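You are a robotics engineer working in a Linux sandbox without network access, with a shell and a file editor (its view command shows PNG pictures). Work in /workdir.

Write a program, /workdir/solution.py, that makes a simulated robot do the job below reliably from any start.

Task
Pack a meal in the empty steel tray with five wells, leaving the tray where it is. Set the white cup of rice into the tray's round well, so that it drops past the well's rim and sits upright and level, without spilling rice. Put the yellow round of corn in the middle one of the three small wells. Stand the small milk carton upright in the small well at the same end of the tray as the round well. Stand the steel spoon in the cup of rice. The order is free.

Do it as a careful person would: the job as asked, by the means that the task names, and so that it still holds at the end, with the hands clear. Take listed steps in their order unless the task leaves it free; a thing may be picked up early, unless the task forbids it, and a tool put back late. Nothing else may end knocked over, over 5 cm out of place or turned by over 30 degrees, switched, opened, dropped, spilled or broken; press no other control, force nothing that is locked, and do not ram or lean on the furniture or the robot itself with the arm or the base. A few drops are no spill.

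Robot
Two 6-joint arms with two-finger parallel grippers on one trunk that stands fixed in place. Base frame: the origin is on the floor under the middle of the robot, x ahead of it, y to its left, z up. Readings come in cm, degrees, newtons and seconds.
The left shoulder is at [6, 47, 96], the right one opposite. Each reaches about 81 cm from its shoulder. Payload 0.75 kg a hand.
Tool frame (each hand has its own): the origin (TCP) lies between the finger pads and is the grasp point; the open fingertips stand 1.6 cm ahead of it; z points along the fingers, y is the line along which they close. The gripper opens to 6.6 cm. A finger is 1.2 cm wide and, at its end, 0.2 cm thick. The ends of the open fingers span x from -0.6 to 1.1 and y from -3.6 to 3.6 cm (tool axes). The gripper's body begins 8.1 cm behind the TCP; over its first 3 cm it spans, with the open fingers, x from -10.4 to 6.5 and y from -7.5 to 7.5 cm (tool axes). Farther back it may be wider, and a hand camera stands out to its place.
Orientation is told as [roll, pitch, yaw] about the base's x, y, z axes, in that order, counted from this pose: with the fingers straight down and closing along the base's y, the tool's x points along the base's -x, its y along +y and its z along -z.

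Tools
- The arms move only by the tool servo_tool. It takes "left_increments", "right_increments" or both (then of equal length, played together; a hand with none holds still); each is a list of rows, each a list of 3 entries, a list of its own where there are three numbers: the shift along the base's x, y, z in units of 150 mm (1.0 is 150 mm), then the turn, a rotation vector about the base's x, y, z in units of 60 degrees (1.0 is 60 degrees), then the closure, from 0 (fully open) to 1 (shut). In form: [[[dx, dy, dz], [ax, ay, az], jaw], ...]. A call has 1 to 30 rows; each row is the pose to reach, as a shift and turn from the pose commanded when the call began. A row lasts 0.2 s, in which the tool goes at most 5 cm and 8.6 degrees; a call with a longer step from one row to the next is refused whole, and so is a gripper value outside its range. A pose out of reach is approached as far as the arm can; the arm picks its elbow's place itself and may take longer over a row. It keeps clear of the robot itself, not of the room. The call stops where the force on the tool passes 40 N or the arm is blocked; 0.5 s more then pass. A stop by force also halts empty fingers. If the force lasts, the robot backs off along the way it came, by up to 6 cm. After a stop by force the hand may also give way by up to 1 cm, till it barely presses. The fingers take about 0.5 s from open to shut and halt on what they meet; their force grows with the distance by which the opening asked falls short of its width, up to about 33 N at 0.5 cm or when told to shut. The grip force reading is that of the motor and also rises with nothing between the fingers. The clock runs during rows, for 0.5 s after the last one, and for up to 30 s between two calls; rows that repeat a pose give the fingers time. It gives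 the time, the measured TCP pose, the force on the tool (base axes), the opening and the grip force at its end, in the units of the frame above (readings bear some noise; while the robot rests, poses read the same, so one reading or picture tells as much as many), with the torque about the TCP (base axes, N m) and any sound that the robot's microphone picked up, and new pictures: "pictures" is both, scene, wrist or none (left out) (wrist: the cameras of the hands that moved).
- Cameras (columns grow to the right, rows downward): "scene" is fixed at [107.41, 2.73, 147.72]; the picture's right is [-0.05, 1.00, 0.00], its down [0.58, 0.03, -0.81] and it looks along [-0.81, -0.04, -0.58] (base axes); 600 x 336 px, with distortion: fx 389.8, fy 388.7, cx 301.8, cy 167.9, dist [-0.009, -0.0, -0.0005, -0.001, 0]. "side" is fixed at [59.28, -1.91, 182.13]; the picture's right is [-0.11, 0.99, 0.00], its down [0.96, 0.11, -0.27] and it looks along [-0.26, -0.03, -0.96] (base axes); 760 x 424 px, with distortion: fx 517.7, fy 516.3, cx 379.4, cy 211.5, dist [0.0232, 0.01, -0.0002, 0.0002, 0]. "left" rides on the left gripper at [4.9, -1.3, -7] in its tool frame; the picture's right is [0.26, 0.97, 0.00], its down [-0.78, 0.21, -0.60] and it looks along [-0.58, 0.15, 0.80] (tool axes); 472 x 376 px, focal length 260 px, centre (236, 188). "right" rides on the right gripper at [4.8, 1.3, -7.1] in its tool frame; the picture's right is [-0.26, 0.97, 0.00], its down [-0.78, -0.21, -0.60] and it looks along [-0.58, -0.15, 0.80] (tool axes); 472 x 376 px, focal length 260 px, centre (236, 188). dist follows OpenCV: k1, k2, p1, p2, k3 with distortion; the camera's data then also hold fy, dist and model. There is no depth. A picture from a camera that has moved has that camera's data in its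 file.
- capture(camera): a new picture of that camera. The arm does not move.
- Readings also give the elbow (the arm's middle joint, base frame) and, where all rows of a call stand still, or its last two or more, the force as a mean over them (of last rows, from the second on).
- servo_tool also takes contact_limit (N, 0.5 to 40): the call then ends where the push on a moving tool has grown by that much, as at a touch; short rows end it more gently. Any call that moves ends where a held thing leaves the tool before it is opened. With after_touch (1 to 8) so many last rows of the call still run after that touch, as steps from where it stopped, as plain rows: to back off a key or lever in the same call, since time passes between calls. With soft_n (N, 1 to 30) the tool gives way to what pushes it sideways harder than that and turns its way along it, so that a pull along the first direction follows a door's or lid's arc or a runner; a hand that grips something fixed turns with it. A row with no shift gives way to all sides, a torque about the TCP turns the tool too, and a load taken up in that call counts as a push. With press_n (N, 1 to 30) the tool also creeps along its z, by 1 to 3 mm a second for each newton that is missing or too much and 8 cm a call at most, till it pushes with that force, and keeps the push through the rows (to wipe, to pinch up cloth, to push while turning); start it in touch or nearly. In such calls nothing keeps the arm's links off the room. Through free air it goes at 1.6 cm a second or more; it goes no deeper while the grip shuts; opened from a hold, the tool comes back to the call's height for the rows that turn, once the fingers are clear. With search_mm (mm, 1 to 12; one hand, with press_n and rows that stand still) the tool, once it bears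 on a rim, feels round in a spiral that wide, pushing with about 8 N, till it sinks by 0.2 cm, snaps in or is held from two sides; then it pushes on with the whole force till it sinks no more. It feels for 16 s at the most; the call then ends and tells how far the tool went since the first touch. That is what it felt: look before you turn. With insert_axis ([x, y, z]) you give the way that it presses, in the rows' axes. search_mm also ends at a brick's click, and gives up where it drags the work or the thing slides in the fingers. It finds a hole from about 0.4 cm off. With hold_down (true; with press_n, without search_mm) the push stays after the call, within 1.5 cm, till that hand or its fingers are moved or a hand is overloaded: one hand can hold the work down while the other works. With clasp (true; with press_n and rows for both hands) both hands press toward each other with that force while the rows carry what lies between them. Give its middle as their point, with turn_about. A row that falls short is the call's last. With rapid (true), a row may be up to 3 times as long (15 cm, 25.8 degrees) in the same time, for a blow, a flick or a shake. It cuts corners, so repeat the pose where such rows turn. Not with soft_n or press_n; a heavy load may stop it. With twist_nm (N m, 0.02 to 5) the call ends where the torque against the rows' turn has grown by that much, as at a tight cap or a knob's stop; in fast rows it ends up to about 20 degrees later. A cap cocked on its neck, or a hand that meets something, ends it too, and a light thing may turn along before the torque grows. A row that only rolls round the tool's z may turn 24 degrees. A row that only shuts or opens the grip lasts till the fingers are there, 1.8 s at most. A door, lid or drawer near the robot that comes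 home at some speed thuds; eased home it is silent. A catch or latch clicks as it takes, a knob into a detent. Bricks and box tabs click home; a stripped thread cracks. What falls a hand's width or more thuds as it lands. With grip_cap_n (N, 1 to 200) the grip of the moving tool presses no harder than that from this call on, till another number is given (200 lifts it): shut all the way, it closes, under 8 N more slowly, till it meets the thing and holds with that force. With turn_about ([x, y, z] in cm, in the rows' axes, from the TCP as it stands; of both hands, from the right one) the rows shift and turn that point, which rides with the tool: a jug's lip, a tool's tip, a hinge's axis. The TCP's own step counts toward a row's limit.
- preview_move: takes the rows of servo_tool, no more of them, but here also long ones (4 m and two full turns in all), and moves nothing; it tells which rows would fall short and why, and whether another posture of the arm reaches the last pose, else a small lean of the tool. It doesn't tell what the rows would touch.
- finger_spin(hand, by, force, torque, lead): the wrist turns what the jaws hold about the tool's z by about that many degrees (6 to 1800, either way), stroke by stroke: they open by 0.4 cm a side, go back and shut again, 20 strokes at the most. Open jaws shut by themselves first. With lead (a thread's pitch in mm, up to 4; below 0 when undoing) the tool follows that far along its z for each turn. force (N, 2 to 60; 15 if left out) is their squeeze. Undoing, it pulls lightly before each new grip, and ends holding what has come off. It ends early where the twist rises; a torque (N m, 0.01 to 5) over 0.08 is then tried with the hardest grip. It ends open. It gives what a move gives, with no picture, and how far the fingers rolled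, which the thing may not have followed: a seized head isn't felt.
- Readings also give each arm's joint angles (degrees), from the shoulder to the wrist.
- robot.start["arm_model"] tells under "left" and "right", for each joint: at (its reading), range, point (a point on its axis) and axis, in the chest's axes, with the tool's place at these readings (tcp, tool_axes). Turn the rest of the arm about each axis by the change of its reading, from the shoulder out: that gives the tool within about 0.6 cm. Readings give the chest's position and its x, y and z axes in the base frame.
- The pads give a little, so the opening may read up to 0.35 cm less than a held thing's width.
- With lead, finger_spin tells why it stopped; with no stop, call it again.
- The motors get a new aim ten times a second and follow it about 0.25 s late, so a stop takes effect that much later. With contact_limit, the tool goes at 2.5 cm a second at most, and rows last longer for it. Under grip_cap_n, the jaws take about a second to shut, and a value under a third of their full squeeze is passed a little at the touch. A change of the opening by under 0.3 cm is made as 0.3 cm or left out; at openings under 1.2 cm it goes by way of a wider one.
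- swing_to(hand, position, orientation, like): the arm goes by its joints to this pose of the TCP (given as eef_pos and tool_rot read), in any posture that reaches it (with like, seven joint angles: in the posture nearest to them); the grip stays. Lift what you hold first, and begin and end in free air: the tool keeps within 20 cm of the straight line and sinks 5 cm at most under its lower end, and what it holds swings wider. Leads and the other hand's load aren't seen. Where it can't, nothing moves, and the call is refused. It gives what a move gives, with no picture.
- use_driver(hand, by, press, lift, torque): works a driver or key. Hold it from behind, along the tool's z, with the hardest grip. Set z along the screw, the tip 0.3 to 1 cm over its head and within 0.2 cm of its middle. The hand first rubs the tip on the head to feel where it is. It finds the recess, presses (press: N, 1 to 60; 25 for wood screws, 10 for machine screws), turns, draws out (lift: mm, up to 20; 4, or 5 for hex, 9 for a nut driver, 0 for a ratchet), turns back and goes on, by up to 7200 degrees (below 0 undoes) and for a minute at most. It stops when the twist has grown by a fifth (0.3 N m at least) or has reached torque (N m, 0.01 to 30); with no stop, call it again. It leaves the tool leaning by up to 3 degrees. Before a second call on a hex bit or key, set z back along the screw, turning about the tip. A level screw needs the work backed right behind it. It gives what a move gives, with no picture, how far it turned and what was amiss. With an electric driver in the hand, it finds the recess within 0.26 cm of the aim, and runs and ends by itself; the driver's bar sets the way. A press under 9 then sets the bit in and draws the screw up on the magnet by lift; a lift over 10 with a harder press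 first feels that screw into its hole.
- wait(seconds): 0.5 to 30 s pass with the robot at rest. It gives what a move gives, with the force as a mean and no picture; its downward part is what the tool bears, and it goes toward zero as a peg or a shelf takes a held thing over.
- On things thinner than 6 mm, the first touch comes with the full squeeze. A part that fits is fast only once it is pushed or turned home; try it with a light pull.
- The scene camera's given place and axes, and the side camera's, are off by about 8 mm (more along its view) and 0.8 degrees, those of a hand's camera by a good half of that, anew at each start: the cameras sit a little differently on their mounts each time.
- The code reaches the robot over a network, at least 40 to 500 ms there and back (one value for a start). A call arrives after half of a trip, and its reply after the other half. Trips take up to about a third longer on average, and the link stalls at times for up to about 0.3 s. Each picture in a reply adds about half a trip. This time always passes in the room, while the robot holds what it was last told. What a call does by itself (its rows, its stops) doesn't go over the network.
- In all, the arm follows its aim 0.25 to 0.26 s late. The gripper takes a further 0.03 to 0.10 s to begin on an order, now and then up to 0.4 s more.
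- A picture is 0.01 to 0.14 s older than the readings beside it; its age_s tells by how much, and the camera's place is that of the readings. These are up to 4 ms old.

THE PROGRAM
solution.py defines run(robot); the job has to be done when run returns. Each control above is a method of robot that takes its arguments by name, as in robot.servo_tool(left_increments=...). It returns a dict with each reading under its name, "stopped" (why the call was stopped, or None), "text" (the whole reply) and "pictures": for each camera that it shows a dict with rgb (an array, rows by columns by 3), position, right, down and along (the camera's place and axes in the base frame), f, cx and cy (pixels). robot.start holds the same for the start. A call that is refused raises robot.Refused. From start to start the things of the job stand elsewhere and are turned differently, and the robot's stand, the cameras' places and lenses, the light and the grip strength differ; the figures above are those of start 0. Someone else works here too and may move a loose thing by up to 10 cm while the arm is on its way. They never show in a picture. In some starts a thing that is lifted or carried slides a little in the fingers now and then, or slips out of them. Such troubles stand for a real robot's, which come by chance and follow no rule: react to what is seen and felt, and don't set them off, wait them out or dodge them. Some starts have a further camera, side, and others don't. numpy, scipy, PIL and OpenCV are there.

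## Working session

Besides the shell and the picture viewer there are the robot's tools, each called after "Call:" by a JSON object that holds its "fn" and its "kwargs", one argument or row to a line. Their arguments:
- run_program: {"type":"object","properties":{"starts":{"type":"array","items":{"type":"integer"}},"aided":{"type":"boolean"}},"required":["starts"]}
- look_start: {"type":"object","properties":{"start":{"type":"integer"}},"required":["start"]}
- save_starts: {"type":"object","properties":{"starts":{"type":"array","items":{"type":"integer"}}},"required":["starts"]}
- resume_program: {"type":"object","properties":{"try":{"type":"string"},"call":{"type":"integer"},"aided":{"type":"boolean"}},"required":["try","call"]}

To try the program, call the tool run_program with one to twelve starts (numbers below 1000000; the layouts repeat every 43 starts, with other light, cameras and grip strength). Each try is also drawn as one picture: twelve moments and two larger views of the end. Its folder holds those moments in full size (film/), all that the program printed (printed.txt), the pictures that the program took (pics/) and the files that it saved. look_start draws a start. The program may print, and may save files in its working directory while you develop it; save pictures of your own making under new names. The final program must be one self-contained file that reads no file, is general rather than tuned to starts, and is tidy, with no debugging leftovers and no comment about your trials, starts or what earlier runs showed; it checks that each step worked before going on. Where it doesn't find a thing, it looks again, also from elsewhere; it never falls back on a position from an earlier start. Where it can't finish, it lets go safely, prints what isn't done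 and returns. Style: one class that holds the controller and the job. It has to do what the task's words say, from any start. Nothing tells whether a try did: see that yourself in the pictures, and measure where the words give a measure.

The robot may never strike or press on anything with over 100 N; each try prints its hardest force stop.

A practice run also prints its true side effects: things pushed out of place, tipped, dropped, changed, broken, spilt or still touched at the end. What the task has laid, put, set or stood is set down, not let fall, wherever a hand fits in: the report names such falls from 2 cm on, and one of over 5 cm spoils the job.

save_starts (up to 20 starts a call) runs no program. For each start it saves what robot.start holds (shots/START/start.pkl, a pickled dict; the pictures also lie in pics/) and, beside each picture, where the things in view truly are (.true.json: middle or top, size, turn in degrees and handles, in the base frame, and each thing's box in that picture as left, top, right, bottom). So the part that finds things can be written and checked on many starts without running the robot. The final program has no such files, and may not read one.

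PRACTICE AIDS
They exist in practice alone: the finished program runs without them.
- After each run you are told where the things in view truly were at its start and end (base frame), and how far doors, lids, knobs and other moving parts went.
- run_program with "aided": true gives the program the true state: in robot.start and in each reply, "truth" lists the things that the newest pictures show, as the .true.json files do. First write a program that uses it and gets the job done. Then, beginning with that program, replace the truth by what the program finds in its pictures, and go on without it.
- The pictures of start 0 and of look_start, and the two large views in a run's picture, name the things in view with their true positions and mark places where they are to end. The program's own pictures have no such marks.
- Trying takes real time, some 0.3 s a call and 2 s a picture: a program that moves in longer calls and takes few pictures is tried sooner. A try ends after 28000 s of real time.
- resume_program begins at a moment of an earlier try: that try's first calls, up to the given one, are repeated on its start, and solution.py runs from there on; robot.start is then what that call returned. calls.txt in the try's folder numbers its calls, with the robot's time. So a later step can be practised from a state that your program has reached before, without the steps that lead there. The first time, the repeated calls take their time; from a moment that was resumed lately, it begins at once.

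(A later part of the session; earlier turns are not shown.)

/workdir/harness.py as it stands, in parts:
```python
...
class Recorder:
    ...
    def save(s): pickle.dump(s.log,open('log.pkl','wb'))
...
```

Call:
{"fn": "run_program", "kwargs": {
  "starts": [60000,60001,60002,60003,60004,60005,60006,60007,60008,60009,60010,60011],
  "aided": false
}}

```text
start 60000: the program ran to its end; ended at 456 s after 230 calls; force stops 0; side effects: none; picture: runs/052_start60000/film.png
truly, at the start (base frame, cm): rice measuring cup middle [39.7, -38.6, 88.5], turned -143.0 degrees; left meal tray round well top [60.2, -21.7, 85.3], turned -60.0 degrees; corn round middle [47.0, 14.2, 86.8], turned -9.0 degrees; left meal tray middle small well top [62.6, -8.7, 85.3], turned -60.0 degrees; small plain milk carton middle [40.3, 4.1, 89.7], turned -148.0 degrees; left meal tray corner well top [54.5, -13.4, 85.3], turned -60.0 degrees; tasting spoon middle [36.7, -9.4, 85.2], turned -83.0 degrees; counter cloth middle [44.4, 26.8, 85.1], its own corners [[54.5, 20.9, 85.1], [54.4, 21.1, 85.3], [34.4, 21.4, 85.2], [34.5, 21.1, 85.1]], 52% lying open; steel meal tray middle [65.3, -13.4, 87.3], turned -60.0 degrees
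truly, at the end (base frame, cm): rice measuring cup middle [60.2, -21.7, 88.9], turned -115.0 degrees; corn round middle [62.6, -8.8, 87.1], turned -37.0 degrees; left meal tray middle small well top [62.6, -8.7, 85.3], turned -60.0 degrees; small plain milk carton middle [54.7, -13.2, 90.1], turned -149.0 degrees; left meal tray corner well top [54.5, -13.4, 85.3], turned -60.0 degrees; tasting spoon middle [62.3, -17.8, 92.7], turned -119.0 degrees; counter cloth middle [44.4, 26.8, 85.1], its own corners [[54.5, 20.9, 85.1], [54.4, 21.1, 85.3], [34.4, 21.4, 85.2], [34.5, 21.1, 85.1]], 52% lying open; label printer start button middle [63.3, 35.0, 93.2], slid to -0.0 (shut 0.0, open 0.5)
truly, parts that move: label printer start button slides from 0 (shut) to 5 (open) mm: -0 at the start, -0 to -0 on the way, -0 at the end; packing counter third column first drawer slides from 0 (shut) to 432 (open) mm: 0 at the start, 0 to 0 on the way, 0 at the end; cup sealer lever turns from 0 (shut) to 63 (open) degrees: -0 at the start, -0 to -0 on the way, -0 at the end; sealing film roll turns from 0 (shut) to 360 (open) degrees: 0 at the start, 0 to 0 on the way, 0 at the end; cup sealer switch turns from 0 (shut) to 90 (open) degrees: 0 at the start, 0 to 0 on the way, 0 at the end; packing counter third column second drawer slides from 0 (shut) to 432 (open) mm: 0 at the start, 0 to 0 on the way, 0 at the end
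Setback: the right arm stopped in row 8 (right hand): the held thing left the tool.
The meal is packed.

start 60001: the program ran to its end; ended at 317 s after 162 calls; force stops 0; side effects: none; picture: runs/052_start60001/film.png
truly, at the start (base frame, cm): rice measuring cup middle [46.2, -29.3, 88.5], turned -96.0 degrees; left meal tray round well top [49.8, -9.6, 85.3], turned -90.0 degrees; corn round middle [43.4, 14.2, 86.8], turned -47.0 degrees; left meal tray middle small well top [58.4, 0.4, 85.3], turned -90.0 degrees; small plain milk carton middle [39.7, 4.5, 89.7], turned 46.0 degrees; left meal tray corner well top [49.1, 0.4, 85.3], turned -90.0 degrees; tasting spoon middle [35.3, -17.3, 85.2], turned 113.0 degrees; counter cloth middle [39.4, 26.8, 85.1], its own corners [[49.5, 20.9, 85.1], [49.4, 21.1, 85.3], [29.4, 21.4, 85.2], [29.5, 21.1, 85.1]], 52% lying open; steel meal tray middle [58.4, -5.0, 87.3], turned -90.0 degrees; label printer start button middle [58.3, 35.0, 93.2], slid to -0.0 (shut 0.0, open 0.5)
truly, at the end (base frame, cm): rice measuring cup middle [50.2, -9.5, 88.9], turned -100.0 degrees; left meal tray round well top [49.9, -9.5, 85.3], turned -90.0 degrees; corn round middle [58.7, 0.1, 87.1], turned -5.0 degrees; left meal tray middle small well top [58.5, 0.5, 85.3], turned -90.0 degrees; small plain milk carton middle [49.4, -0.1, 90.1], turned 91.0 degrees; left meal tray corner well top [49.2, 0.5, 85.3], turned -90.0 degrees; tasting spoon middle [46.4, -8.2, 93.3], turned -21.0 degrees; counter cloth middle [39.4, 26.8, 85.1], its own corners [[49.5, 20.9, 85.1], [49.4, 21.1, 85.3], [29.4, 21.4, 85.2], [29.5, 21.1, 85.1]], 52% lying open; label printer start button middle [58.3, 35.0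, 93.2], slid to -0.0 (shut 0.0, open 0.5); cup sealer lever middle [65.2, -50.0, 110.3], turned to -0.0 degrees (shut 0.0, open 63.0)
truly, parts that move: label printer start button slides from 0 (shut) to 5 (open) mm: -0 at the start, -0 to -0 on the way, -0 at the end; cup sealer lever turns from 0 (shut) to 63 (open) degrees: -0 at the start, -0 to -0 on the way, -0 at the end; packing counter third column first drawer slides from 0 (shut) to 432 (open) mm: 0 at the start, 0 to 0 on the way, 0 at the end; sealing film roll turns from 0 (shut) to 360 (open) degrees: 0 at the start, 0 to 0 on the way, 0 at the end
The meal is packed.

start 60002: the program ran to its end; ended at 498 s after 229 calls; force stops 0; side effects: none; picture: runs/052_start60002/film.png
truly, at the start (base frame, cm): rice measuring cup middle [53.1, -31.2, 88.5], turned -177.0 degrees; left meal tray round well top [62.4, -7.9, 85.3], turned 85.0 degrees; corn round middle [42.2, 17.7, 86.8], turned 20.0 degrees; left meal tray middle small well top [52.9, -17.1, 85.3], turned 85.0 degrees; small plain milk carton middle [34.0, 11.4, 89.7], turned 5.0 degrees; left meal tray corner well top [62.2, -17.9, 85.3], turned 85.0 degrees; tasting spoon middle [33.4, -20.1, 85.2], turned 93.0 degrees; counter cloth middle [39.4, 26.8, 85.1], its own corners [[49.5, 20.9, 85.1], [49.4, 21.1, 85.3], [29.4, 21.4, 85.2], [29.5, 21.1, 85.1]], 52% lying open; label printer start button middle [58.3, 35.0, 93.2], slid to -0.0 (shut 0.0, open 0.5); steel meal tray middle [53.4, -11.7, 87.3], turned 85.0 degrees
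truly, at the end (base frame, cm): rice measuring cup middle [62.2, -7.8, 88.9], turned 178.0 degrees; left meal tray round well top [62.4, -7.9, 85.3], turned 85.0 degrees; corn round middle [52.8, -17.0, 87.1], turned 13.0 degrees; left meal tray middle small well top [52.9, -17.1, 85.3], turned 85.0 degrees; small plain milk carton middle [62.3, -17.9, 90.1], turned -11.0 degrees; left meal tray corner well top [62.2, -17.9, 85.3], turned 85.0 degrees; tasting spoon middle [65.3, -7.7, 91.2], turned -177.0 degrees; counter cloth middle [39.4, 26.8, 85.1], its own corners [[49.5, 20.9, 85.1], [49.4, 21.1, 85.3], [29.4, 21.4, 85.2], [29.5, 21.1, 85.1]], 52% lying open; label printer start button middle [58.3, 35.0, 93.2], slid to -0.0 (shut 0.0, open 0.5); cup sealer lever middle [65.2, -50.0, 110.3], turned to -0.0 degrees (shut 0.0, open 63.0); steel meal tray middle [53.4, -11.7, 87.3], turned 85.0 degrees
truly, parts that move: label printer start button slides from 0 (shut) to 5 (open) mm: -0 at the start, -0 to -0 on the way, -0 at the end; cup sealer lever turns from 0 (shut) to 63 (open) degrees: -0 at the start, -0 to -0 on the way, -0 at the end; packing counter third column first drawer slides from 0 (shut) to 432 (open) mm: 0 at the start, 0 to 0 on the way, 0 at the end; sealing film roll turns from 0 (shut) to 360 (open) degrees: 0 at the start, 0 to 0 on the way, 0 at the end; cup sealer switch turns from 0 (shut) to 90 (open) degrees: 0 at the start, 0 to 0 on the way, 0 at the end
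Setback: the right arm stopped in row 7 (right hand): the held thing left the tool.
The meal is packed.

start 60003: the program ran to its end; ended at 451 s after 204 calls; force stops 0; side effects: none; picture: runs/052_start60003/film.png
truly, at the start (base frame, cm): rice measuring cup middle [59.2, -30.4, 88.5], turned 7.0 degrees; left meal tray round well top [48.0, -8.5, 85.3], turned -114.0 degrees; corn round middle [48.6, 14.2, 86.8], turned 118.0 degrees; left meal tray middle small well top [59.9, -2.9, 85.3], turned -114.0 degrees; small plain milk carton middle [39.0, 12.0, 89.7], turned 170.0 degrees; left meal tray corner well top [51.4, 0.9, 85.3], turned -114.0 degrees; tasting spoon middle [32.1, -11.2, 85.2], turned -93.0 degrees; cup sealer switch middle [48.7, -59.5, 89.0], turned to 0.0 degrees (shut 0.0, open 90.0); counter cloth middle [39.4, 31.8, 85.1], its own corners [[49.5, 25.9, 85.1], [49.4, 26.1, 85.3], [29.4, 26.4, 85.2], [29.5, 26.1, 85.1]], 52% lying open; steel meal tray middle [57.7, -7.8, 87.3], turned -114.0 degrees
truly, at the end (base frame, cm): rice measuring cup middle [47.9, -8.6, 88.9], turned 78.0 degrees; left meal tray round well top [48.0, -8.5, 85.3], turned -114.0 degrees; corn round middle [60.3, -2.9, 87.1], turned 126.0 degrees; left meal tray middle small well top [60.0, -2.9, 85.3], turned -114.0 degrees; small plain milk carton middle [52.1, -0.3, 90.1], turned 157.0 degrees; left meal tray corner well top [51.5, 0.9, 85.3], turned -114.0 degrees; tasting spoon middle [44.2, -7.4, 93.0], turned -19.0 degrees; counter cloth middle [39.4, 31.8, 85.1], its own corners [[49.5, 25.9, 85.1], [49.4, 26.1, 85.3], [29.4, 26.4, 85.2], [29.5, 26.1, 85.1]], 52% lying open; label printer start button middle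 [58.3, 40.0, 93.2], slid to -0.0 (shut 0.0, open 0.5); cup sealer lever middle [65.2, -45.0, 110.3], turned to -0.0 degrees (shut 0.0, open 63.0); cup sealer switch middle [48.7, -59.5, 89.0], turned to 0.0 degrees (shut 0.0, open 90.0)
truly, parts that move: cup sealer switch turns from 0 (shut) to 90 (open) degrees: 0 at the start, 0 to 0 on the way, 0 at the end; label printer start button slides from 0 (shut) to 5 (open) mm: -0 at the start, -0 to -0 on the way, -0 at the end; cup sealer lever turns from 0 (shut) to 63 (open) degrees: -0 at the start, -0 to -0 on the way, -0 at the end; packing counter third column first drawer slides from 0 (shut) to 432 (open) mm: 0 at the start, 0 to 0 on the way, 0 at the end; sealing film roll turns from 0 (shut) to 360 (open) degrees: 0 at the start, 0 to 0 on the way, 0 at the end; packing counter third column second drawer slides from 0 (shut) to 432 (open) mm: 0 at the start, 0 to 0 on the way, 0 at the end
The meal is packed.

start 60004: the program ran to its end; ended at 490 s after 212 calls; force stops 1, the hardest at 40 N; side effects: none; picture: runs/052_start60004/film.png
truly, at the start (base frame, cm): rice measuring cup middle [34.4, -17.9, 88.5], turned -164.0 degrees; left meal tray round well top [53.7, 15.3, 85.3], turned 173.0 degrees; corn round middle [37.8, 31.8, 86.8], turned -87.0 degrees; left meal tray middle small well top [62.6, 5.5, 85.3], turned 173.0 degrees; small plain milk carton middle [31.8, 14.1, 89.7], turned 104.0 degrees; left meal tray corner well top [63.7, 14.8, 85.3], turned 173.0 degrees; tasting spoon middle [32.2, -2.9, 85.2], turned 98.0 degrees; counter cloth middle [39.4, 41.8, 85.1], its own corners [[49.5, 35.9, 85.1], [49.4, 36.1, 85.3], [29.4, 36.4, 85.2],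 [29.5, 36.1, 85.1]], 52% lying open; steel meal tray middle [57.2, 6.2, 87.3], turned 173.0 degrees
truly, at the end (base frame, cm): rice measuring cup middle [53.5, 15.5, 88.9], turned -179.0 degrees; left meal tray round well top [53.7, 15.3, 85.3], turned 173.0 degrees; corn round middle [62.5, 5.5, 87.1], turned -58.0 degrees; left meal tray middle small well top [62.6, 5.5, 85.3], turned 173.0 degrees; small plain milk carton middle [64.9, 14.6, 90.1], turned 82.0 degrees; left meal tray corner well top [63.7, 14.8, 85.3], turned 173.0 degrees; tasting spoon middle [49.8, 14.5, 93.1], turned 40.0 degrees; counter cloth middle [39.4, 41.8, 85.1], its own corners [[49.5, 35.9, 85.1], [49.4, 36.1, 85.3], [29.4, 36.4, 85.2], [29.5, 36.1, 85.1]], 52% lying open; cup sealer switch middle [48.7, -49.5, 89.0], turned to 0.0 degrees (shut 0.0, open 90.0); cup sealer lever middle [65.2, -35.0, 110.3], turned to -0.0 degrees (shut 0.0, open 63.0); label printer start button middle [58.3, 50.0, 93.2], slid to -0.0 (shut 0.0, open 0.5)
truly, parts that move: label printer start button slides from 0 (shut) to 5 (open) mm: -0 at the start, -0 to -0 on the way, -0 at the end; cup sealer switch turns from 0 (shut) to 90 (open) degrees: 0 at the start, 0 to 0 on the way, 0 at the end; cup sealer lever turns from 0 (shut) to 63 (open) degrees: -0 at the start, -0 to -0 on the way, -0 at the end; packing counter third column first drawer slides from 0 (shut) to 432 (open) mm: 0 at the start, 0 to 0 on the way, 0 at the end; sealing film roll turns from 0 (shut) to 360 (open) degrees: 0 at the start, 0 to 0 on the way, 0 at the end
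Setback: the spoon is no longer where it was.
The meal is packed.

start 60005: the program ran to its end; ended at 420 s after 220 calls; force stops 2, the hardest at 40 N; side effects: none; picture: runs/052_start60005/film.png
truly, at the start (base frame, cm): rice measuring cup middle [40.2, -20.6, 88.5], turned -80.0 degrees; left meal tray round well top [63.9, 4.1, 85.3], turned 70.0 degrees; corn round middle [41.8, 29.0, 86.8], turned 130.0 degrees; left meal tray middle small well top [52.3, -2.3, 85.3], turned 70.0 degrees; small plain milk carton middle [31.3, 21.1, 89.7], turned -105.0 degrees; left meal tray corner well top [61.0, -5.5, 85.3], turned 70.0 degrees; tasting spoon middle [31.7, 4.6, 85.2], turned 90.0 degrees; steel meal tray middle [54.2, 2.8, 87.3], turned 70.0 degrees; counter cloth middle [39.4, 41.8, 85.1], its own corners [[49.5, 35.9, 85.1], [49.4, 36.1, 85.3], [29.4, 36.4, 85.2], [29.5, 36.1, 85.1]], 52% lying open
truly, at the end (base frame, cm): rice measuring cup middle [63.9, 4.5, 88.9], turned -70.0 degrees; left meal tray round well top [63.9, 4.1, 85.3], turned 70.0 degrees; corn round middle [52.2, -2.4, 87.1], turned 140.0 degrees; left meal tray middle small well top [52.3, -2.3, 85.3], turned 70.0 degrees; small plain milk carton middle [61.0, -5.4, 90.1], turned -110.0 degrees; left meal tray corner well top [61.1, -5.5, 85.3], turned 70.0 degrees; tasting spoon middle [60.0, 4.1, 93.2], turned 7.0 degrees; counter cloth middle [39.4, 41.8, 85.1], its own corners [[49.5, 35.9, 85.1], [49.4, 36.1, 85.3], [29.4, 36.4, 85.2], [29.5, 36.1, 85.1]], 52% lying open; cup sealer switch middle [48.7, -49.5, 89.0], turned to 0.0 degrees (shut 0.0, open 90.0); cup sealer lever middle [65.2, -35.0, 110.3], turned to -0.0 degrees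 (shut 0.0, open 63.0); label printer start button middle [58.3, 50.0, 93.2], slid to -0.0 (shut 0.0, open 0.5)
truly, parts that move: label printer start button slides from 0 (shut) to 5 (open) mm: -0 at the start, -0 to -0 on the way, -0 at the end; cup sealer switch turns from 0 (shut) to 90 (open) degrees: 0 at the start, 0 to 0 on the way, 0 at the end; cup sealer lever turns from 0 (shut) to 63 (open) degrees: -0 at the start, -0 to -0 on the way, -0 at the end; packing counter third column first drawer slides from 0 (shut) to 432 (open) mm: 0 at the start, 0 to 0 on the way, 0 at the end; sealing film roll turns from 0 (shut) to 360 (open) degrees: 0 at the start, 0 to 0 on the way, 0 at the end
Setback: the right arm fell short of its aim.
The meal is packed.

start 60006: the program ran to its end; ended at 344 s after 170 calls; force stops 0; side effects: none; picture: runs/052_start60006/film.png
truly, at the start (base frame, cm): rice measuring cup middle [38.3, -30.9, 88.5], turned 78.0 degrees; left meal tray round well top [57.4, -2.6, 85.3], turned 13.0 degrees; corn round middle [36.9, 27.4, 86.8], turned -134.0 degrees; left meal tray middle small well top [45.7, 3.6, 85.3], turned 13.0 degrees; small plain milk carton middle [31.4, 16.8, 89.7], turned -10.0 degrees; left meal tray corner well top [47.8, -5.5, 85.3], turned 13.0 degrees; tasting spoon middle [31.4, 3.5, 85.2], turned -92.0 degrees; steel meal tray middle [51.0, 4.8, 87.3], turned 13.0 degrees; counter cloth middle [39.4, 36.8, 85.1], its own corners [[49.5, 30.9, 85.1], [49.4, 31.1, 85.3], [29.4, 31.4, 85.2], [29.5, 31.1, 85.1]], 52% lying open; cup sealer lever middle [65.2, -40.0, 110.3], turned to -0.0 degrees (shut 0.0, open 63.0)
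truly, at the end (base frame, cm): rice measuring cup middle [58.2, -2.1, 88.9], turned 125.0 degrees; left meal tray round well top [57.8, -2.0, 85.3], turned 14.0 degrees; corn round middle [45.9, 4.1, 87.1], turned -134.0 degrees; left meal tray middle small well top [46.0, 3.9, 85.3], turned 14.0 degrees; small plain milk carton middle [48.8, -5.2, 90.1], turned 15.0 degrees; left meal tray corner well top [48.3, -5.1, 85.3], turned 14.0 degrees; tasting spoon middle [57.8, 1.9, 93.6], turned -91.0 degrees; counter cloth middle [39.4, 36.8, 85.1], its own corners [[49.5, 30.9, 85.1], [49.4, 31.1, 85.3], [29.4, 31.4, 85.2], [29.5, 31.1, 85.1]], 52% lying open; label printer start button middle [58.3, 45.0, 93.2], slid to -0.0 (shut 0.0, open 0.5); cup sealer switch middle [48.7, -54.5, 89.0], turned to 0.0 degrees (shut 0.0, open 90.0); cup sealer lever middle [65.2, -40.0, 110.3], turned to -0.0 degrees (shut 0.0, open 63.0); steel meal tray middle [51.3, 5.2, 87.3], turned 14.0 degrees
truly, parts that move: cup sealer lever turns from 0 (shut) to 63 (open) degrees: -0 at the start, -0 to -0 on the way, -0 at the end; cup sealer switch turns from 0 (shut) to 90 (open) degrees: 0 at the start, 0 to 0 on the way, 0 at the end; label printer start button slides from 0 (shut) to 5 (open) mm: -0 at the start, -0 to -0 on the way, -0 at the end; packing counter third column first drawer slides from 0 (shut) to 432 (open) mm: 0 at the start, 0 to 0 on the way, 0 at the end; sealing film roll turns from 0 (shut) to 360 (open) degrees: 0 at the start, 0 to 0 on the way, 0 at the end
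The meal is packed.

start 60007: the program ran to its end; ended at 390 s after 208 calls; force stops 0; side effects: none; picture: runs/052_start60007/film.png
truly, at the start (base frame, cm): rice measuring cup middle [45.1, -38.7, 88.5], turned -62.0 degrees; left meal tray round well top [54.4, -5.6, 85.3], turned 179.0 degrees; corn round middle [57.0, 9.4, 86.8], turned 25.0 degrees; left meal tray middle small well top [64.2, -14.4, 85.3], turned 179.0 degrees; small plain milk carton middle [46.4, 5.5, 89.7], turned 110.0 degrees; left meal tray corner well top [64.4, -5.1, 85.3], turned 179.0 degrees; tasting spoon middle [37.4, -8.5, 85.2], turned 112.0 degrees; steel meal tray middle [58.8, -14.3, 87.3], turned 179.0 degrees; counter cloth middle [44.4, 31.8, 85.1], its own corners [[54.5, 25.9, 85.1], [54.4, 26.1, 85.3], [34.4, 26.4, 85.2], [34.5, 26.1, 85.1]], 52% lying open
truly, at the end (base frame, cm): rice measuring cup middle [54.8, -5.6, 88.9], turned -35.0 degrees; left meal tray round well top [54.7, -5.4, 85.3], turned 178.0 degrees; corn round middle [64.6, -14.6, 87.1], turned 69.0 degrees; left meal tray middle small well top [64.4, -14.4, 85.3], turned 178.0 degrees; small plain milk carton middle [64.6, -5.5, 90.1], turned 145.0 degrees; left meal tray corner well top [64.8, -5.1, 85.3], turned 178.0 degrees; tasting spoon middle [50.9, -4.9, 93.0], turned -8.0 degrees; counter cloth middle [44.4, 31.8, 85.1], its own corners [[54.5, 25.9, 85.1], [54.4, 26.1, 85.3], [34.4, 26.4, 85.2], [34.5, 26.1, 85.1]], 52% lying open; label printer start button middle [63.3, 40.0, 93.2], slid to -0.0 (shut 0.0, open 0.5); cup sealer switch middle [53.7, -59.5, 89.0], turned to 0.0 degrees (shut 0.0, open 90.0); steel meal tray middle [59.0,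 -14.2, 87.3], turned 178.0 degrees; cup sealer lever middle [70.2, -45.0, 110.3], turned to -0.0 degrees (shut 0.0, open 63.0)
truly, parts that move: label printer start button slides from 0 (shut) to 5 (open) mm: -0 at the start, -0 to -0 on the way, -0 at the end; cup sealer lever turns from 0 (shut) to 63 (open) degrees: -0 at the start, -0 to -0 on the way, -0 at the end; cup sealer switch turns from 0 (shut) to 90 (open) degrees: 0 at the start, 0 to 0 on the way, 0 at the end; packing counter third column first drawer slides from 0 (shut) to 432 (open) mm: 0 at the start, 0 to 0 on the way, 0 at the end; sealing film roll turns from 0 (shut) to 360 (open) degrees: 0 at the start, 0 to 0 on the way, 0 at the end
The meal is packed.

start 60008: the program ran to its end; ended at 328 s after 166 calls; force stops 0; side effects: none; picture: runs/052_start60008/film.png
truly, at the start (base frame, cm): rice measuring cup middle [57.4, -24.5, 88.5], turned 81.0 degrees; left meal tray round well top [46.4, -9.6, 85.3], turned -90.0 degrees; corn round middle [43.7, 21.4, 86.8], turned -40.0 degrees; left meal tray middle small well top [55.0, 0.4, 85.3], turned -90.0 degrees; small plain milk carton middle [34.8, -0.5, 89.7], turned 116.0 degrees; left meal tray corner well top [45.7, 0.4, 85.3], turned -90.0 degrees; tasting spoon middle [31.6, -18.6, 85.2], turned 86.0 degrees; steel meal tray middle [55.0, -5.0, 87.3], turned -90.0 degrees; counter cloth middle [39.4, 31.8, 85.1], its own corners [[49.5, 25.9, 85.1], [49.4, 26.1, 85.3], [29.4, 26.4, 85.2], [29.5, 26.1, 85.1]], 52% lying open
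truly, at the end (base frame, cm): rice measuring cup middle [46.4, -9.3, 88.9], turned 83.0 degrees; left meal tray round well top [46.5, -9.4, 85.3], turned -90.0 degrees; corn round middle [55.0, 0.3, 87.1], turned -12.0 degrees; left meal tray middle small well top [55.1, 0.6, 85.3], turned -90.0 degrees; small plain milk carton middle [46.0, 0.7, 90.1], turned 90.0 degrees; left meal tray corner well top [45.8, 0.6, 85.3], turned -90.0 degrees; tasting spoon middle [43.0, -7.1, 93.1], turned -38.0 degrees; counter cloth middle [39.4, 31.8, 85.1], its own corners [[49.5, 25.9, 85.1], [49.4, 26.1, 85.3], [29.4, 26.4, 85.2], [29.5, 26.1, 85.1]], 52% lying open; label printer start button middle [58.3, 40.0, 93.2], slid to -0.0 (shut 0.0, open 0.5); cup sealer lever middle [65.2, -45.0, 110.3], turned to -0.0 degrees (shut 0.0, open 63.0)
truly, parts that move: label printer start button slides from 0 (shut) to 5 (open) mm: -0 at the start, -0 to -0 on the way, -0 at the end; cup sealer lever turns from 0 (shut) to 63 (open) degrees: -0 at the start, -0 to -0 on the way, -0 at the end; packing counter third column first drawer slides from 0 (shut) to 432 (open) mm: 0 at the start, 0 to 0 on the way, 0 at the end; cup sealer switch turns from 0 (shut) to 90 (open) degrees: 0 at the start, 0 to 0 on the way, 0 at the end; sealing film roll turns from 0 (shut) to 360 (open) degrees: 0 at the start, 0 to 0 on the way, 0 at the end
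The meal is packed.

start 60009: the program ran to its end; ended at 542 s after 230 calls; force stops 2, the hardest at 40 N; side effects: none; picture: runs/052_start60009/film.png
truly, at the start (base frame, cm): rice measuring cup middle [40.4, -28.4, 88.5], turned 174.0 degrees; left meal tray round well top [63.7, -12.6, 85.3], turned -8.0 degrees; corn round middle [50.5, 21.4, 86.8], turned -65.0 degrees; left meal tray middle small well top [55.1, -2.7, 85.3], turned -8.0 degrees; small plain milk carton middle [39.7, 15.5, 89.7], turned -59.0 degrees; left meal tray corner well top [53.7, -11.9, 85.3], turned -8.0 degrees; tasting spoon middle [39.5, -11.2, 85.2], turned 75.0 degrees; counter cloth middle [39.4, 31.9, 85.1], its own corners [[49.5, 25.9, 85.1], [49.4, 26.1, 85.3], [29.4, 26.4, 85.2], [29.4, 26.1, 85.1]], 52% lying open; steel meal tray middle [60.4, -3.5, 87.3], turned -8.0 degrees; cup sealer lever middle [65.2, -45.0, 110.3], turned to -0.0 degrees (shut 0.0, open 63.0)
truly, at the end (base frame, cm): rice measuring cup middle [64.2, -12.5, 88.9], turned -149.0 degrees; left meal tray round well top [63.8, -12.6, 85.3], turned -8.0 degrees; corn round middle [54.9, -2.6, 87.1], turned -96.0 degrees; left meal tray middle small well top [55.1, -2.7, 85.3], turned -8.0 degrees; small plain milk carton middle [53.8, -11.6, 90.1], turned -97.0 degrees; left meal tray corner well top [53.8, -11.9, 85.3], turned -8.0 degrees; tasting spoon middle [67.6, -9.5, 93.1], turned -142.0 degrees; counter cloth middle [39.4, 31.9, 85.1], its own corners [[49.5, 25.9, 85.1], [49.4, 26.1, 85.3], [29.4, 26.4, 85.2], [29.4, 26.1, 85.1]], 52% lying open; label printer start button middle [58.3, 40.0, 93.2], slid to -0.0 (shut 0.0, open 0.5); cup sealer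 lever middle [65.2, -45.0, 110.3], turned to -0.0 degrees (shut 0.0, open 63.0); cup sealer switch middle [48.7, -59.5, 89.0], turned to 0.0 degrees (shut 0.0, open 90.0)
truly, parts that move: cup sealer lever turns from 0 (shut) to 63 (open) degrees: -0 at the start, -0 to -0 on the way, -0 at the end; cup sealer switch turns from 0 (shut) to 90 (open) degrees: 0 at the start, 0 to 0 on the way, 0 at the end; label printer start button slides from 0 (shut) to 5 (open) mm: -0 at the start, -0 to -0 on the way, -0 at the end; packing counter third column first drawer slides from 0 (shut) to 432 (open) mm: 0 at the start, 0 to 0 on the way, 0 at the end; sealing film roll turns from 0 (shut) to 360 (open) degrees: 0 at the start, 0 to 0 on the way, 0 at the end
Setback: the right arm stopped in row 8 (right hand): the held thing left the tool.
The meal is packed.

start 60010: the program ran to its end; ended at 530 s after 243 calls; force stops 4, the hardest at 40 N; side effects: none; picture: runs/052_start60010/film.png
truly, at the start (base frame, cm): rice measuring cup middle [45.9, -39.9, 88.5], turned 9.0 degrees; left meal tray round well top [49.8, -18.9, 85.3], turned -101.0 degrees; corn round middle [52.3, 10.5, 86.8], turned 144.0 degrees; left meal tray middle small well top [60.2, -10.8, 85.3], turned -101.0 degrees; small plain milk carton middle [35.8, -1.6, 89.7], turned 117.0 degrees; left meal tray corner well top [51.0, -9.0, 85.3], turned -101.0 degrees; tasting spoon middle [32.3, -22.9, 85.2], turned 105.0 degrees; label printer start button middle [58.3, 40.0, 93.2], slid to -0.0 (shut 0.0, open 0.5); counter cloth middle [39.4, 31.8, 85.1], its own corners [[49.5, 25.9, 85.1], [49.4, 26.1, 85.3], [29.4, 26.4, 85.2], [29.5, 26.1, 85.1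]], 52% lying open; cup sealer lever middle [65.2, -45.0, 110.3], turned to -0.0 degrees (shut 0.0, open 63.0); steel meal tray middle [59.1, -16.1, 87.3], turned -101.0 degrees; cup sealer switch middle [48.7, -59.5, 89.0], turned to 0.0 degrees (shut 0.0, open 90.0)
truly, at the end (base frame, cm): rice measuring cup middle [50.3, -18.9, 88.9], turned 3.0 degrees; left meal tray round well top [50.0, -18.9, 85.3], turned -101.0 degrees; corn round middle [60.4, -10.5, 87.1], turned 134.0 degrees; left meal tray middle small well top [60.4, -10.7, 85.3], turned -101.0 degrees; small plain milk carton middle [51.5, -8.6, 90.1], turned 79.0 degrees; left meal tray corner well top [51.2, -8.9, 85.3], turned -101.0 degrees; tasting spoon middle [47.2, -16.6, 92.8], turned -39.0 degrees; counter cloth middle [39.4, 31.8, 85.1], its own corners [[49.5, 25.9, 85.1], [49.4, 26.1, 85.3], [29.4, 26.4, 85.2], [29.5, 26.1, 85.1]], 52% lying open; label printer start button middle [58.3, 40.0, 93.2], slid to -0.0 (shut 0.0, open 0.5); cup sealer lever middle [65.2, -45.0, 110.3], turned to -0.0 degrees (shut 0.0, open 63.0); cup sealer switch middle [48.7, -59.5, 89.0], turned to 0.0 degrees (shut 0.0, open 90.0); steel meal tray middle [59.3, -16.0, 87.3], turned -101.0 degrees
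truly, parts that move: label printer start button slides from 0 (shut) to 5 (open) mm: -0 at the start, -0 to -0 on the way, -0 at the end; cup sealer lever turns from 0 (shut) to 63 (open) degrees: -0 at the start, -0 to -0 on the way, -0 at the end; cup sealer switch turns from 0 (shut) to 90 (open) degrees: 0 at the start, 0 to 0 on the way, 0 at the end; packing counter third column first drawer slides from 0 (shut) to 432 (open) mm: 0 at the start, 0 to 0 on the way, 0 at the end; sealing film roll turns from 0 (shut) to 360 (open) degrees: 0 at the start, 0 to 0 on the way, 0 at the end
Setback: the right arm stopped in row 5 (right hand): the force on the tool passed its limit at 40 N (the readings are from after the stop).
The meal is packed.

start 60011: the program ran to its end; ended at 323 s after 166 calls; force stops 0; side effects: none; picture: runs/052_start60011/film.png
truly, at the start (base frame, cm): rice measuring cup middle [46.1, -24.9, 88.5], turned 95.0 degrees; left meal tray round well top [50.8, -9.3, 85.3], turned -91.0 degrees; corn round middle [45.3, 21.2, 86.8], turned -168.0 degrees; left meal tray middle small well top [59.6, 0.5, 85.3], turned -91.0 degrees; small plain milk carton middle [36.8, 7.8, 89.7], turned -21.0 degrees; left meal tray corner well top [50.3, 0.7, 85.3], turned -91.0 degrees; tasting spoon middle [33.1, -5.6, 85.2], turned 76.0 degrees; counter cloth middle [39.4, 36.9, 85.1], its own corners [[49.5, 30.9, 85.1], [49.4, 31.1, 85.3], [29.4, 31.4, 85.2], [29.4, 31.1, 85.1]], 52% lying open; steel meal tray middle [59.5, -4.9, 87.3], turned -91.0 degrees
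truly, at the end (base frame, cm): rice measuring cup middle [50.8, -8.8, 88.9], turned 94.0 degrees; left meal tray round well top [50.8, -9.1, 85.3], turned -91.0 degrees; corn round middle [59.6, 0.7, 87.1], turned -129.0 degrees; left meal tray middle small well top [59.5, 0.7, 85.3], turned -91.0 degrees; small plain milk carton middle [50.4, 1.0, 90.1], turned 0.0 degrees; left meal tray corner well top [50.2, 0.9, 85.3], turned -91.0 degrees; tasting spoon middle [55.3, -9.4, 92.9], turned 169.0 degrees; counter cloth middle [39.4, 36.9, 85.1], its own corners [[49.5, 30.9, 85.1], [49.4, 31.1, 85.3], [29.4, 31.4, 85.2], [29.4, 31.1, 85.1]], 52% lying open; cup sealer lever middle [65.2, -40.0, 110.3], turned to -0.0 degrees (shut 0.0, open 63.0); label printer start button middle [58.3, 45.0, 93.2], slid to -0.0 (shut 0.0, open 0.5); cup sealer switch middle [48.7, -54.5, 89.0], turned to 0.0 degrees (shut 0.0, open 90.0)
truly, parts that move: label printer start button slides from 0 (shut) to 5 (open) mm: -0 at the start, -0 to -0 on the way, -0 at the end; cup sealer lever turns from 0 (shut) to 63 (open) degrees: -0 at the start, -0 to -0 on the way, -0 at the end; cup sealer switch turns from 0 (shut) to 90 (open) degrees: 0 at the start, 0 to 0 on the way, 0 at the end; packing counter third column first drawer slides from 0 (shut) to 432 (open) mm: 0 at the start, 0 to 0 on the way, 0 at the end; sealing film roll turns from 0 (shut) to 360 (open) degrees: 0 at the start, 0 to 0 on the way, 0 at the end; packing counter third column second drawer slides from 0 (shut) to 432 (open) mm: 0 at the start, 0 to 0 on the way, 0 at the end
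The meal is packed.
```

```bash
cd /workdir && for s in 60000 60002 60004 60005 60009 60010; do echo "== $s"; ls runs/052_start$s | tr '\n' ' '; echo; grep -n -i -E "stop|thud|left the tool|sound" runs/052_start$s/calls.txt | cut -c1-260; done; head -5 runs/052_start60010/calls.txt | cut -c1-300
```

```text
== 60000
calls.txt film film.png pics printed.txt solution.py 
== 60002
calls.txt film film.png pics printed.txt solution.py 
== 60004
calls.txt film film.png pics printed.txt solution.py 
== 60005
calls.txt film film.png pics printed.txt solution.py 
== 60009
calls.txt film film.png pics printed.txt solution.py 
== 60010
calls.txt film film.png pics printed.txt solution.py 
1 1.4 s servo_tool
2 4.5 s servo_tool
3 6.0 s servo_tool
4 9.1 s servo_tool
5 9.5 s capture
```

View /workdir/runs/052_start60010/film.png

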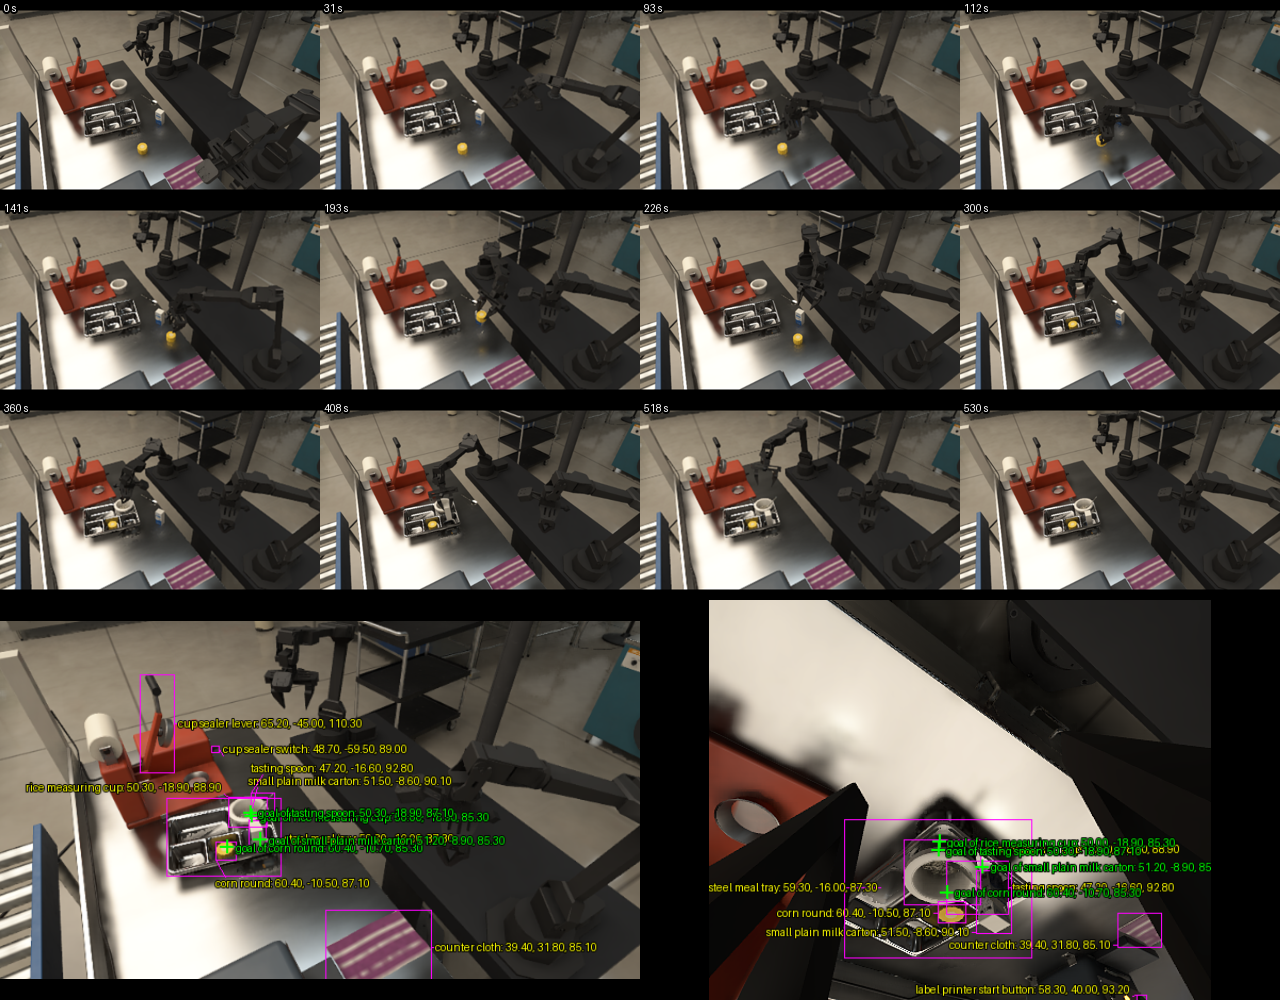

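```bash
cd /workdir && ls runs/052_start60000/pics | tail -5; python - <<'E'
import glob,json
from PIL import Image, ImageDraw
tiles=[]
for s in range(60000,60012):
    fs=sorted(f for f in glob.glob(f'runs/052_start{s}/pics/*.png') if f.endswith(('left.png','right.png')))
    im=Image.open(fs[-1]).convert('RGB').resize((400,319))
    ImageDraw.Draw(im).text((4,4),str(s),fill=(255,255,0))
    tiles.append(im)
M=Image.new('RGB',(1600,957))
for i,t in enumerate(tiles): M.paste(t,((i%4)*400,(i//4)*319))
M.save('ends_052.png')
E
```

```text
256_right.png
257_scene.json
257_scene.png
258_side.json
258_side.png
```

View /workdir/ends_052.png

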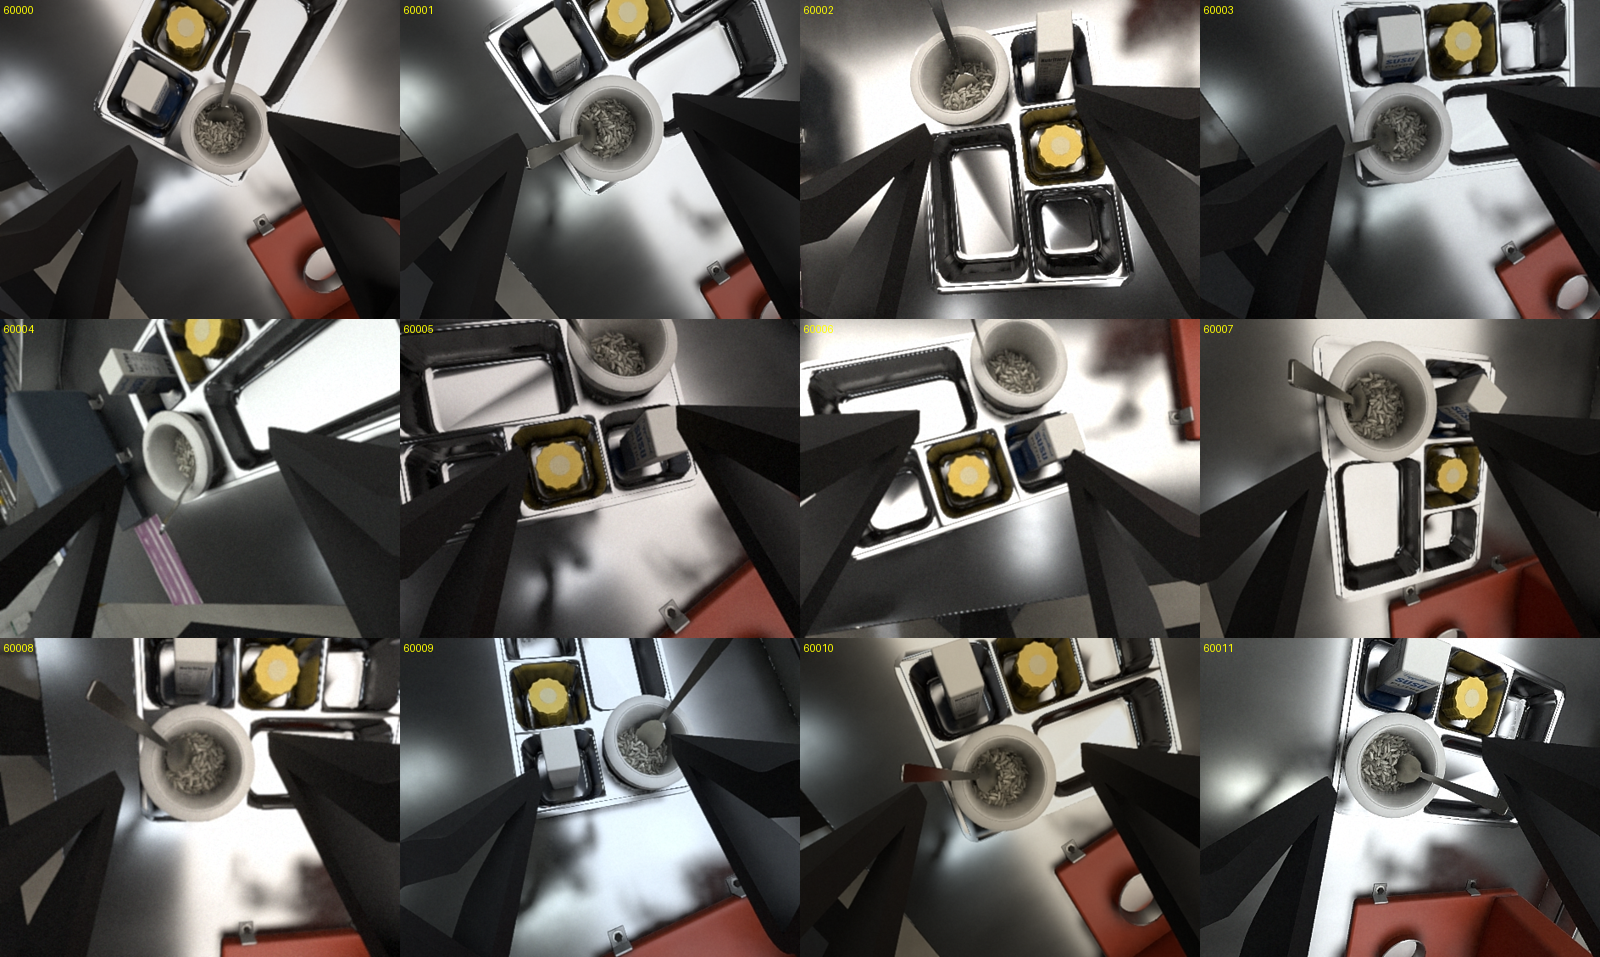

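```bash
cd /workdir && md5sum solution.py runs/052_start60011/solution.py runs/049_start300/solution.py && grep -n -E "open\(|truth|pickle|imwrite|\.save\(" solution.py; cat runs/049_start4004/printed.txt runs/049_start9009/printed.txt
```

```text
936c36652172a8d226f479cc33a24c1f  solution.py
936c36652172a8d226f479cc33a24c1f  runs/052_start60011/solution.py
936c36652172a8d226f479cc33a24c1f  runs/049_start300/solution.py
Setback: the cup is not in the right hand.
Setback: there is no safe way to move the carton.
Not done: the cup, the carton, the spoon.
Setback: the right arm stopped in row 9 (right hand): the held thing left the tool.
Setback: the right arm stopped in row 10 (right hand): the held thing left the tool.
Setback: the right arm stopped in row 10 (right hand): the held thing left the tool.
The meal is packed.
```

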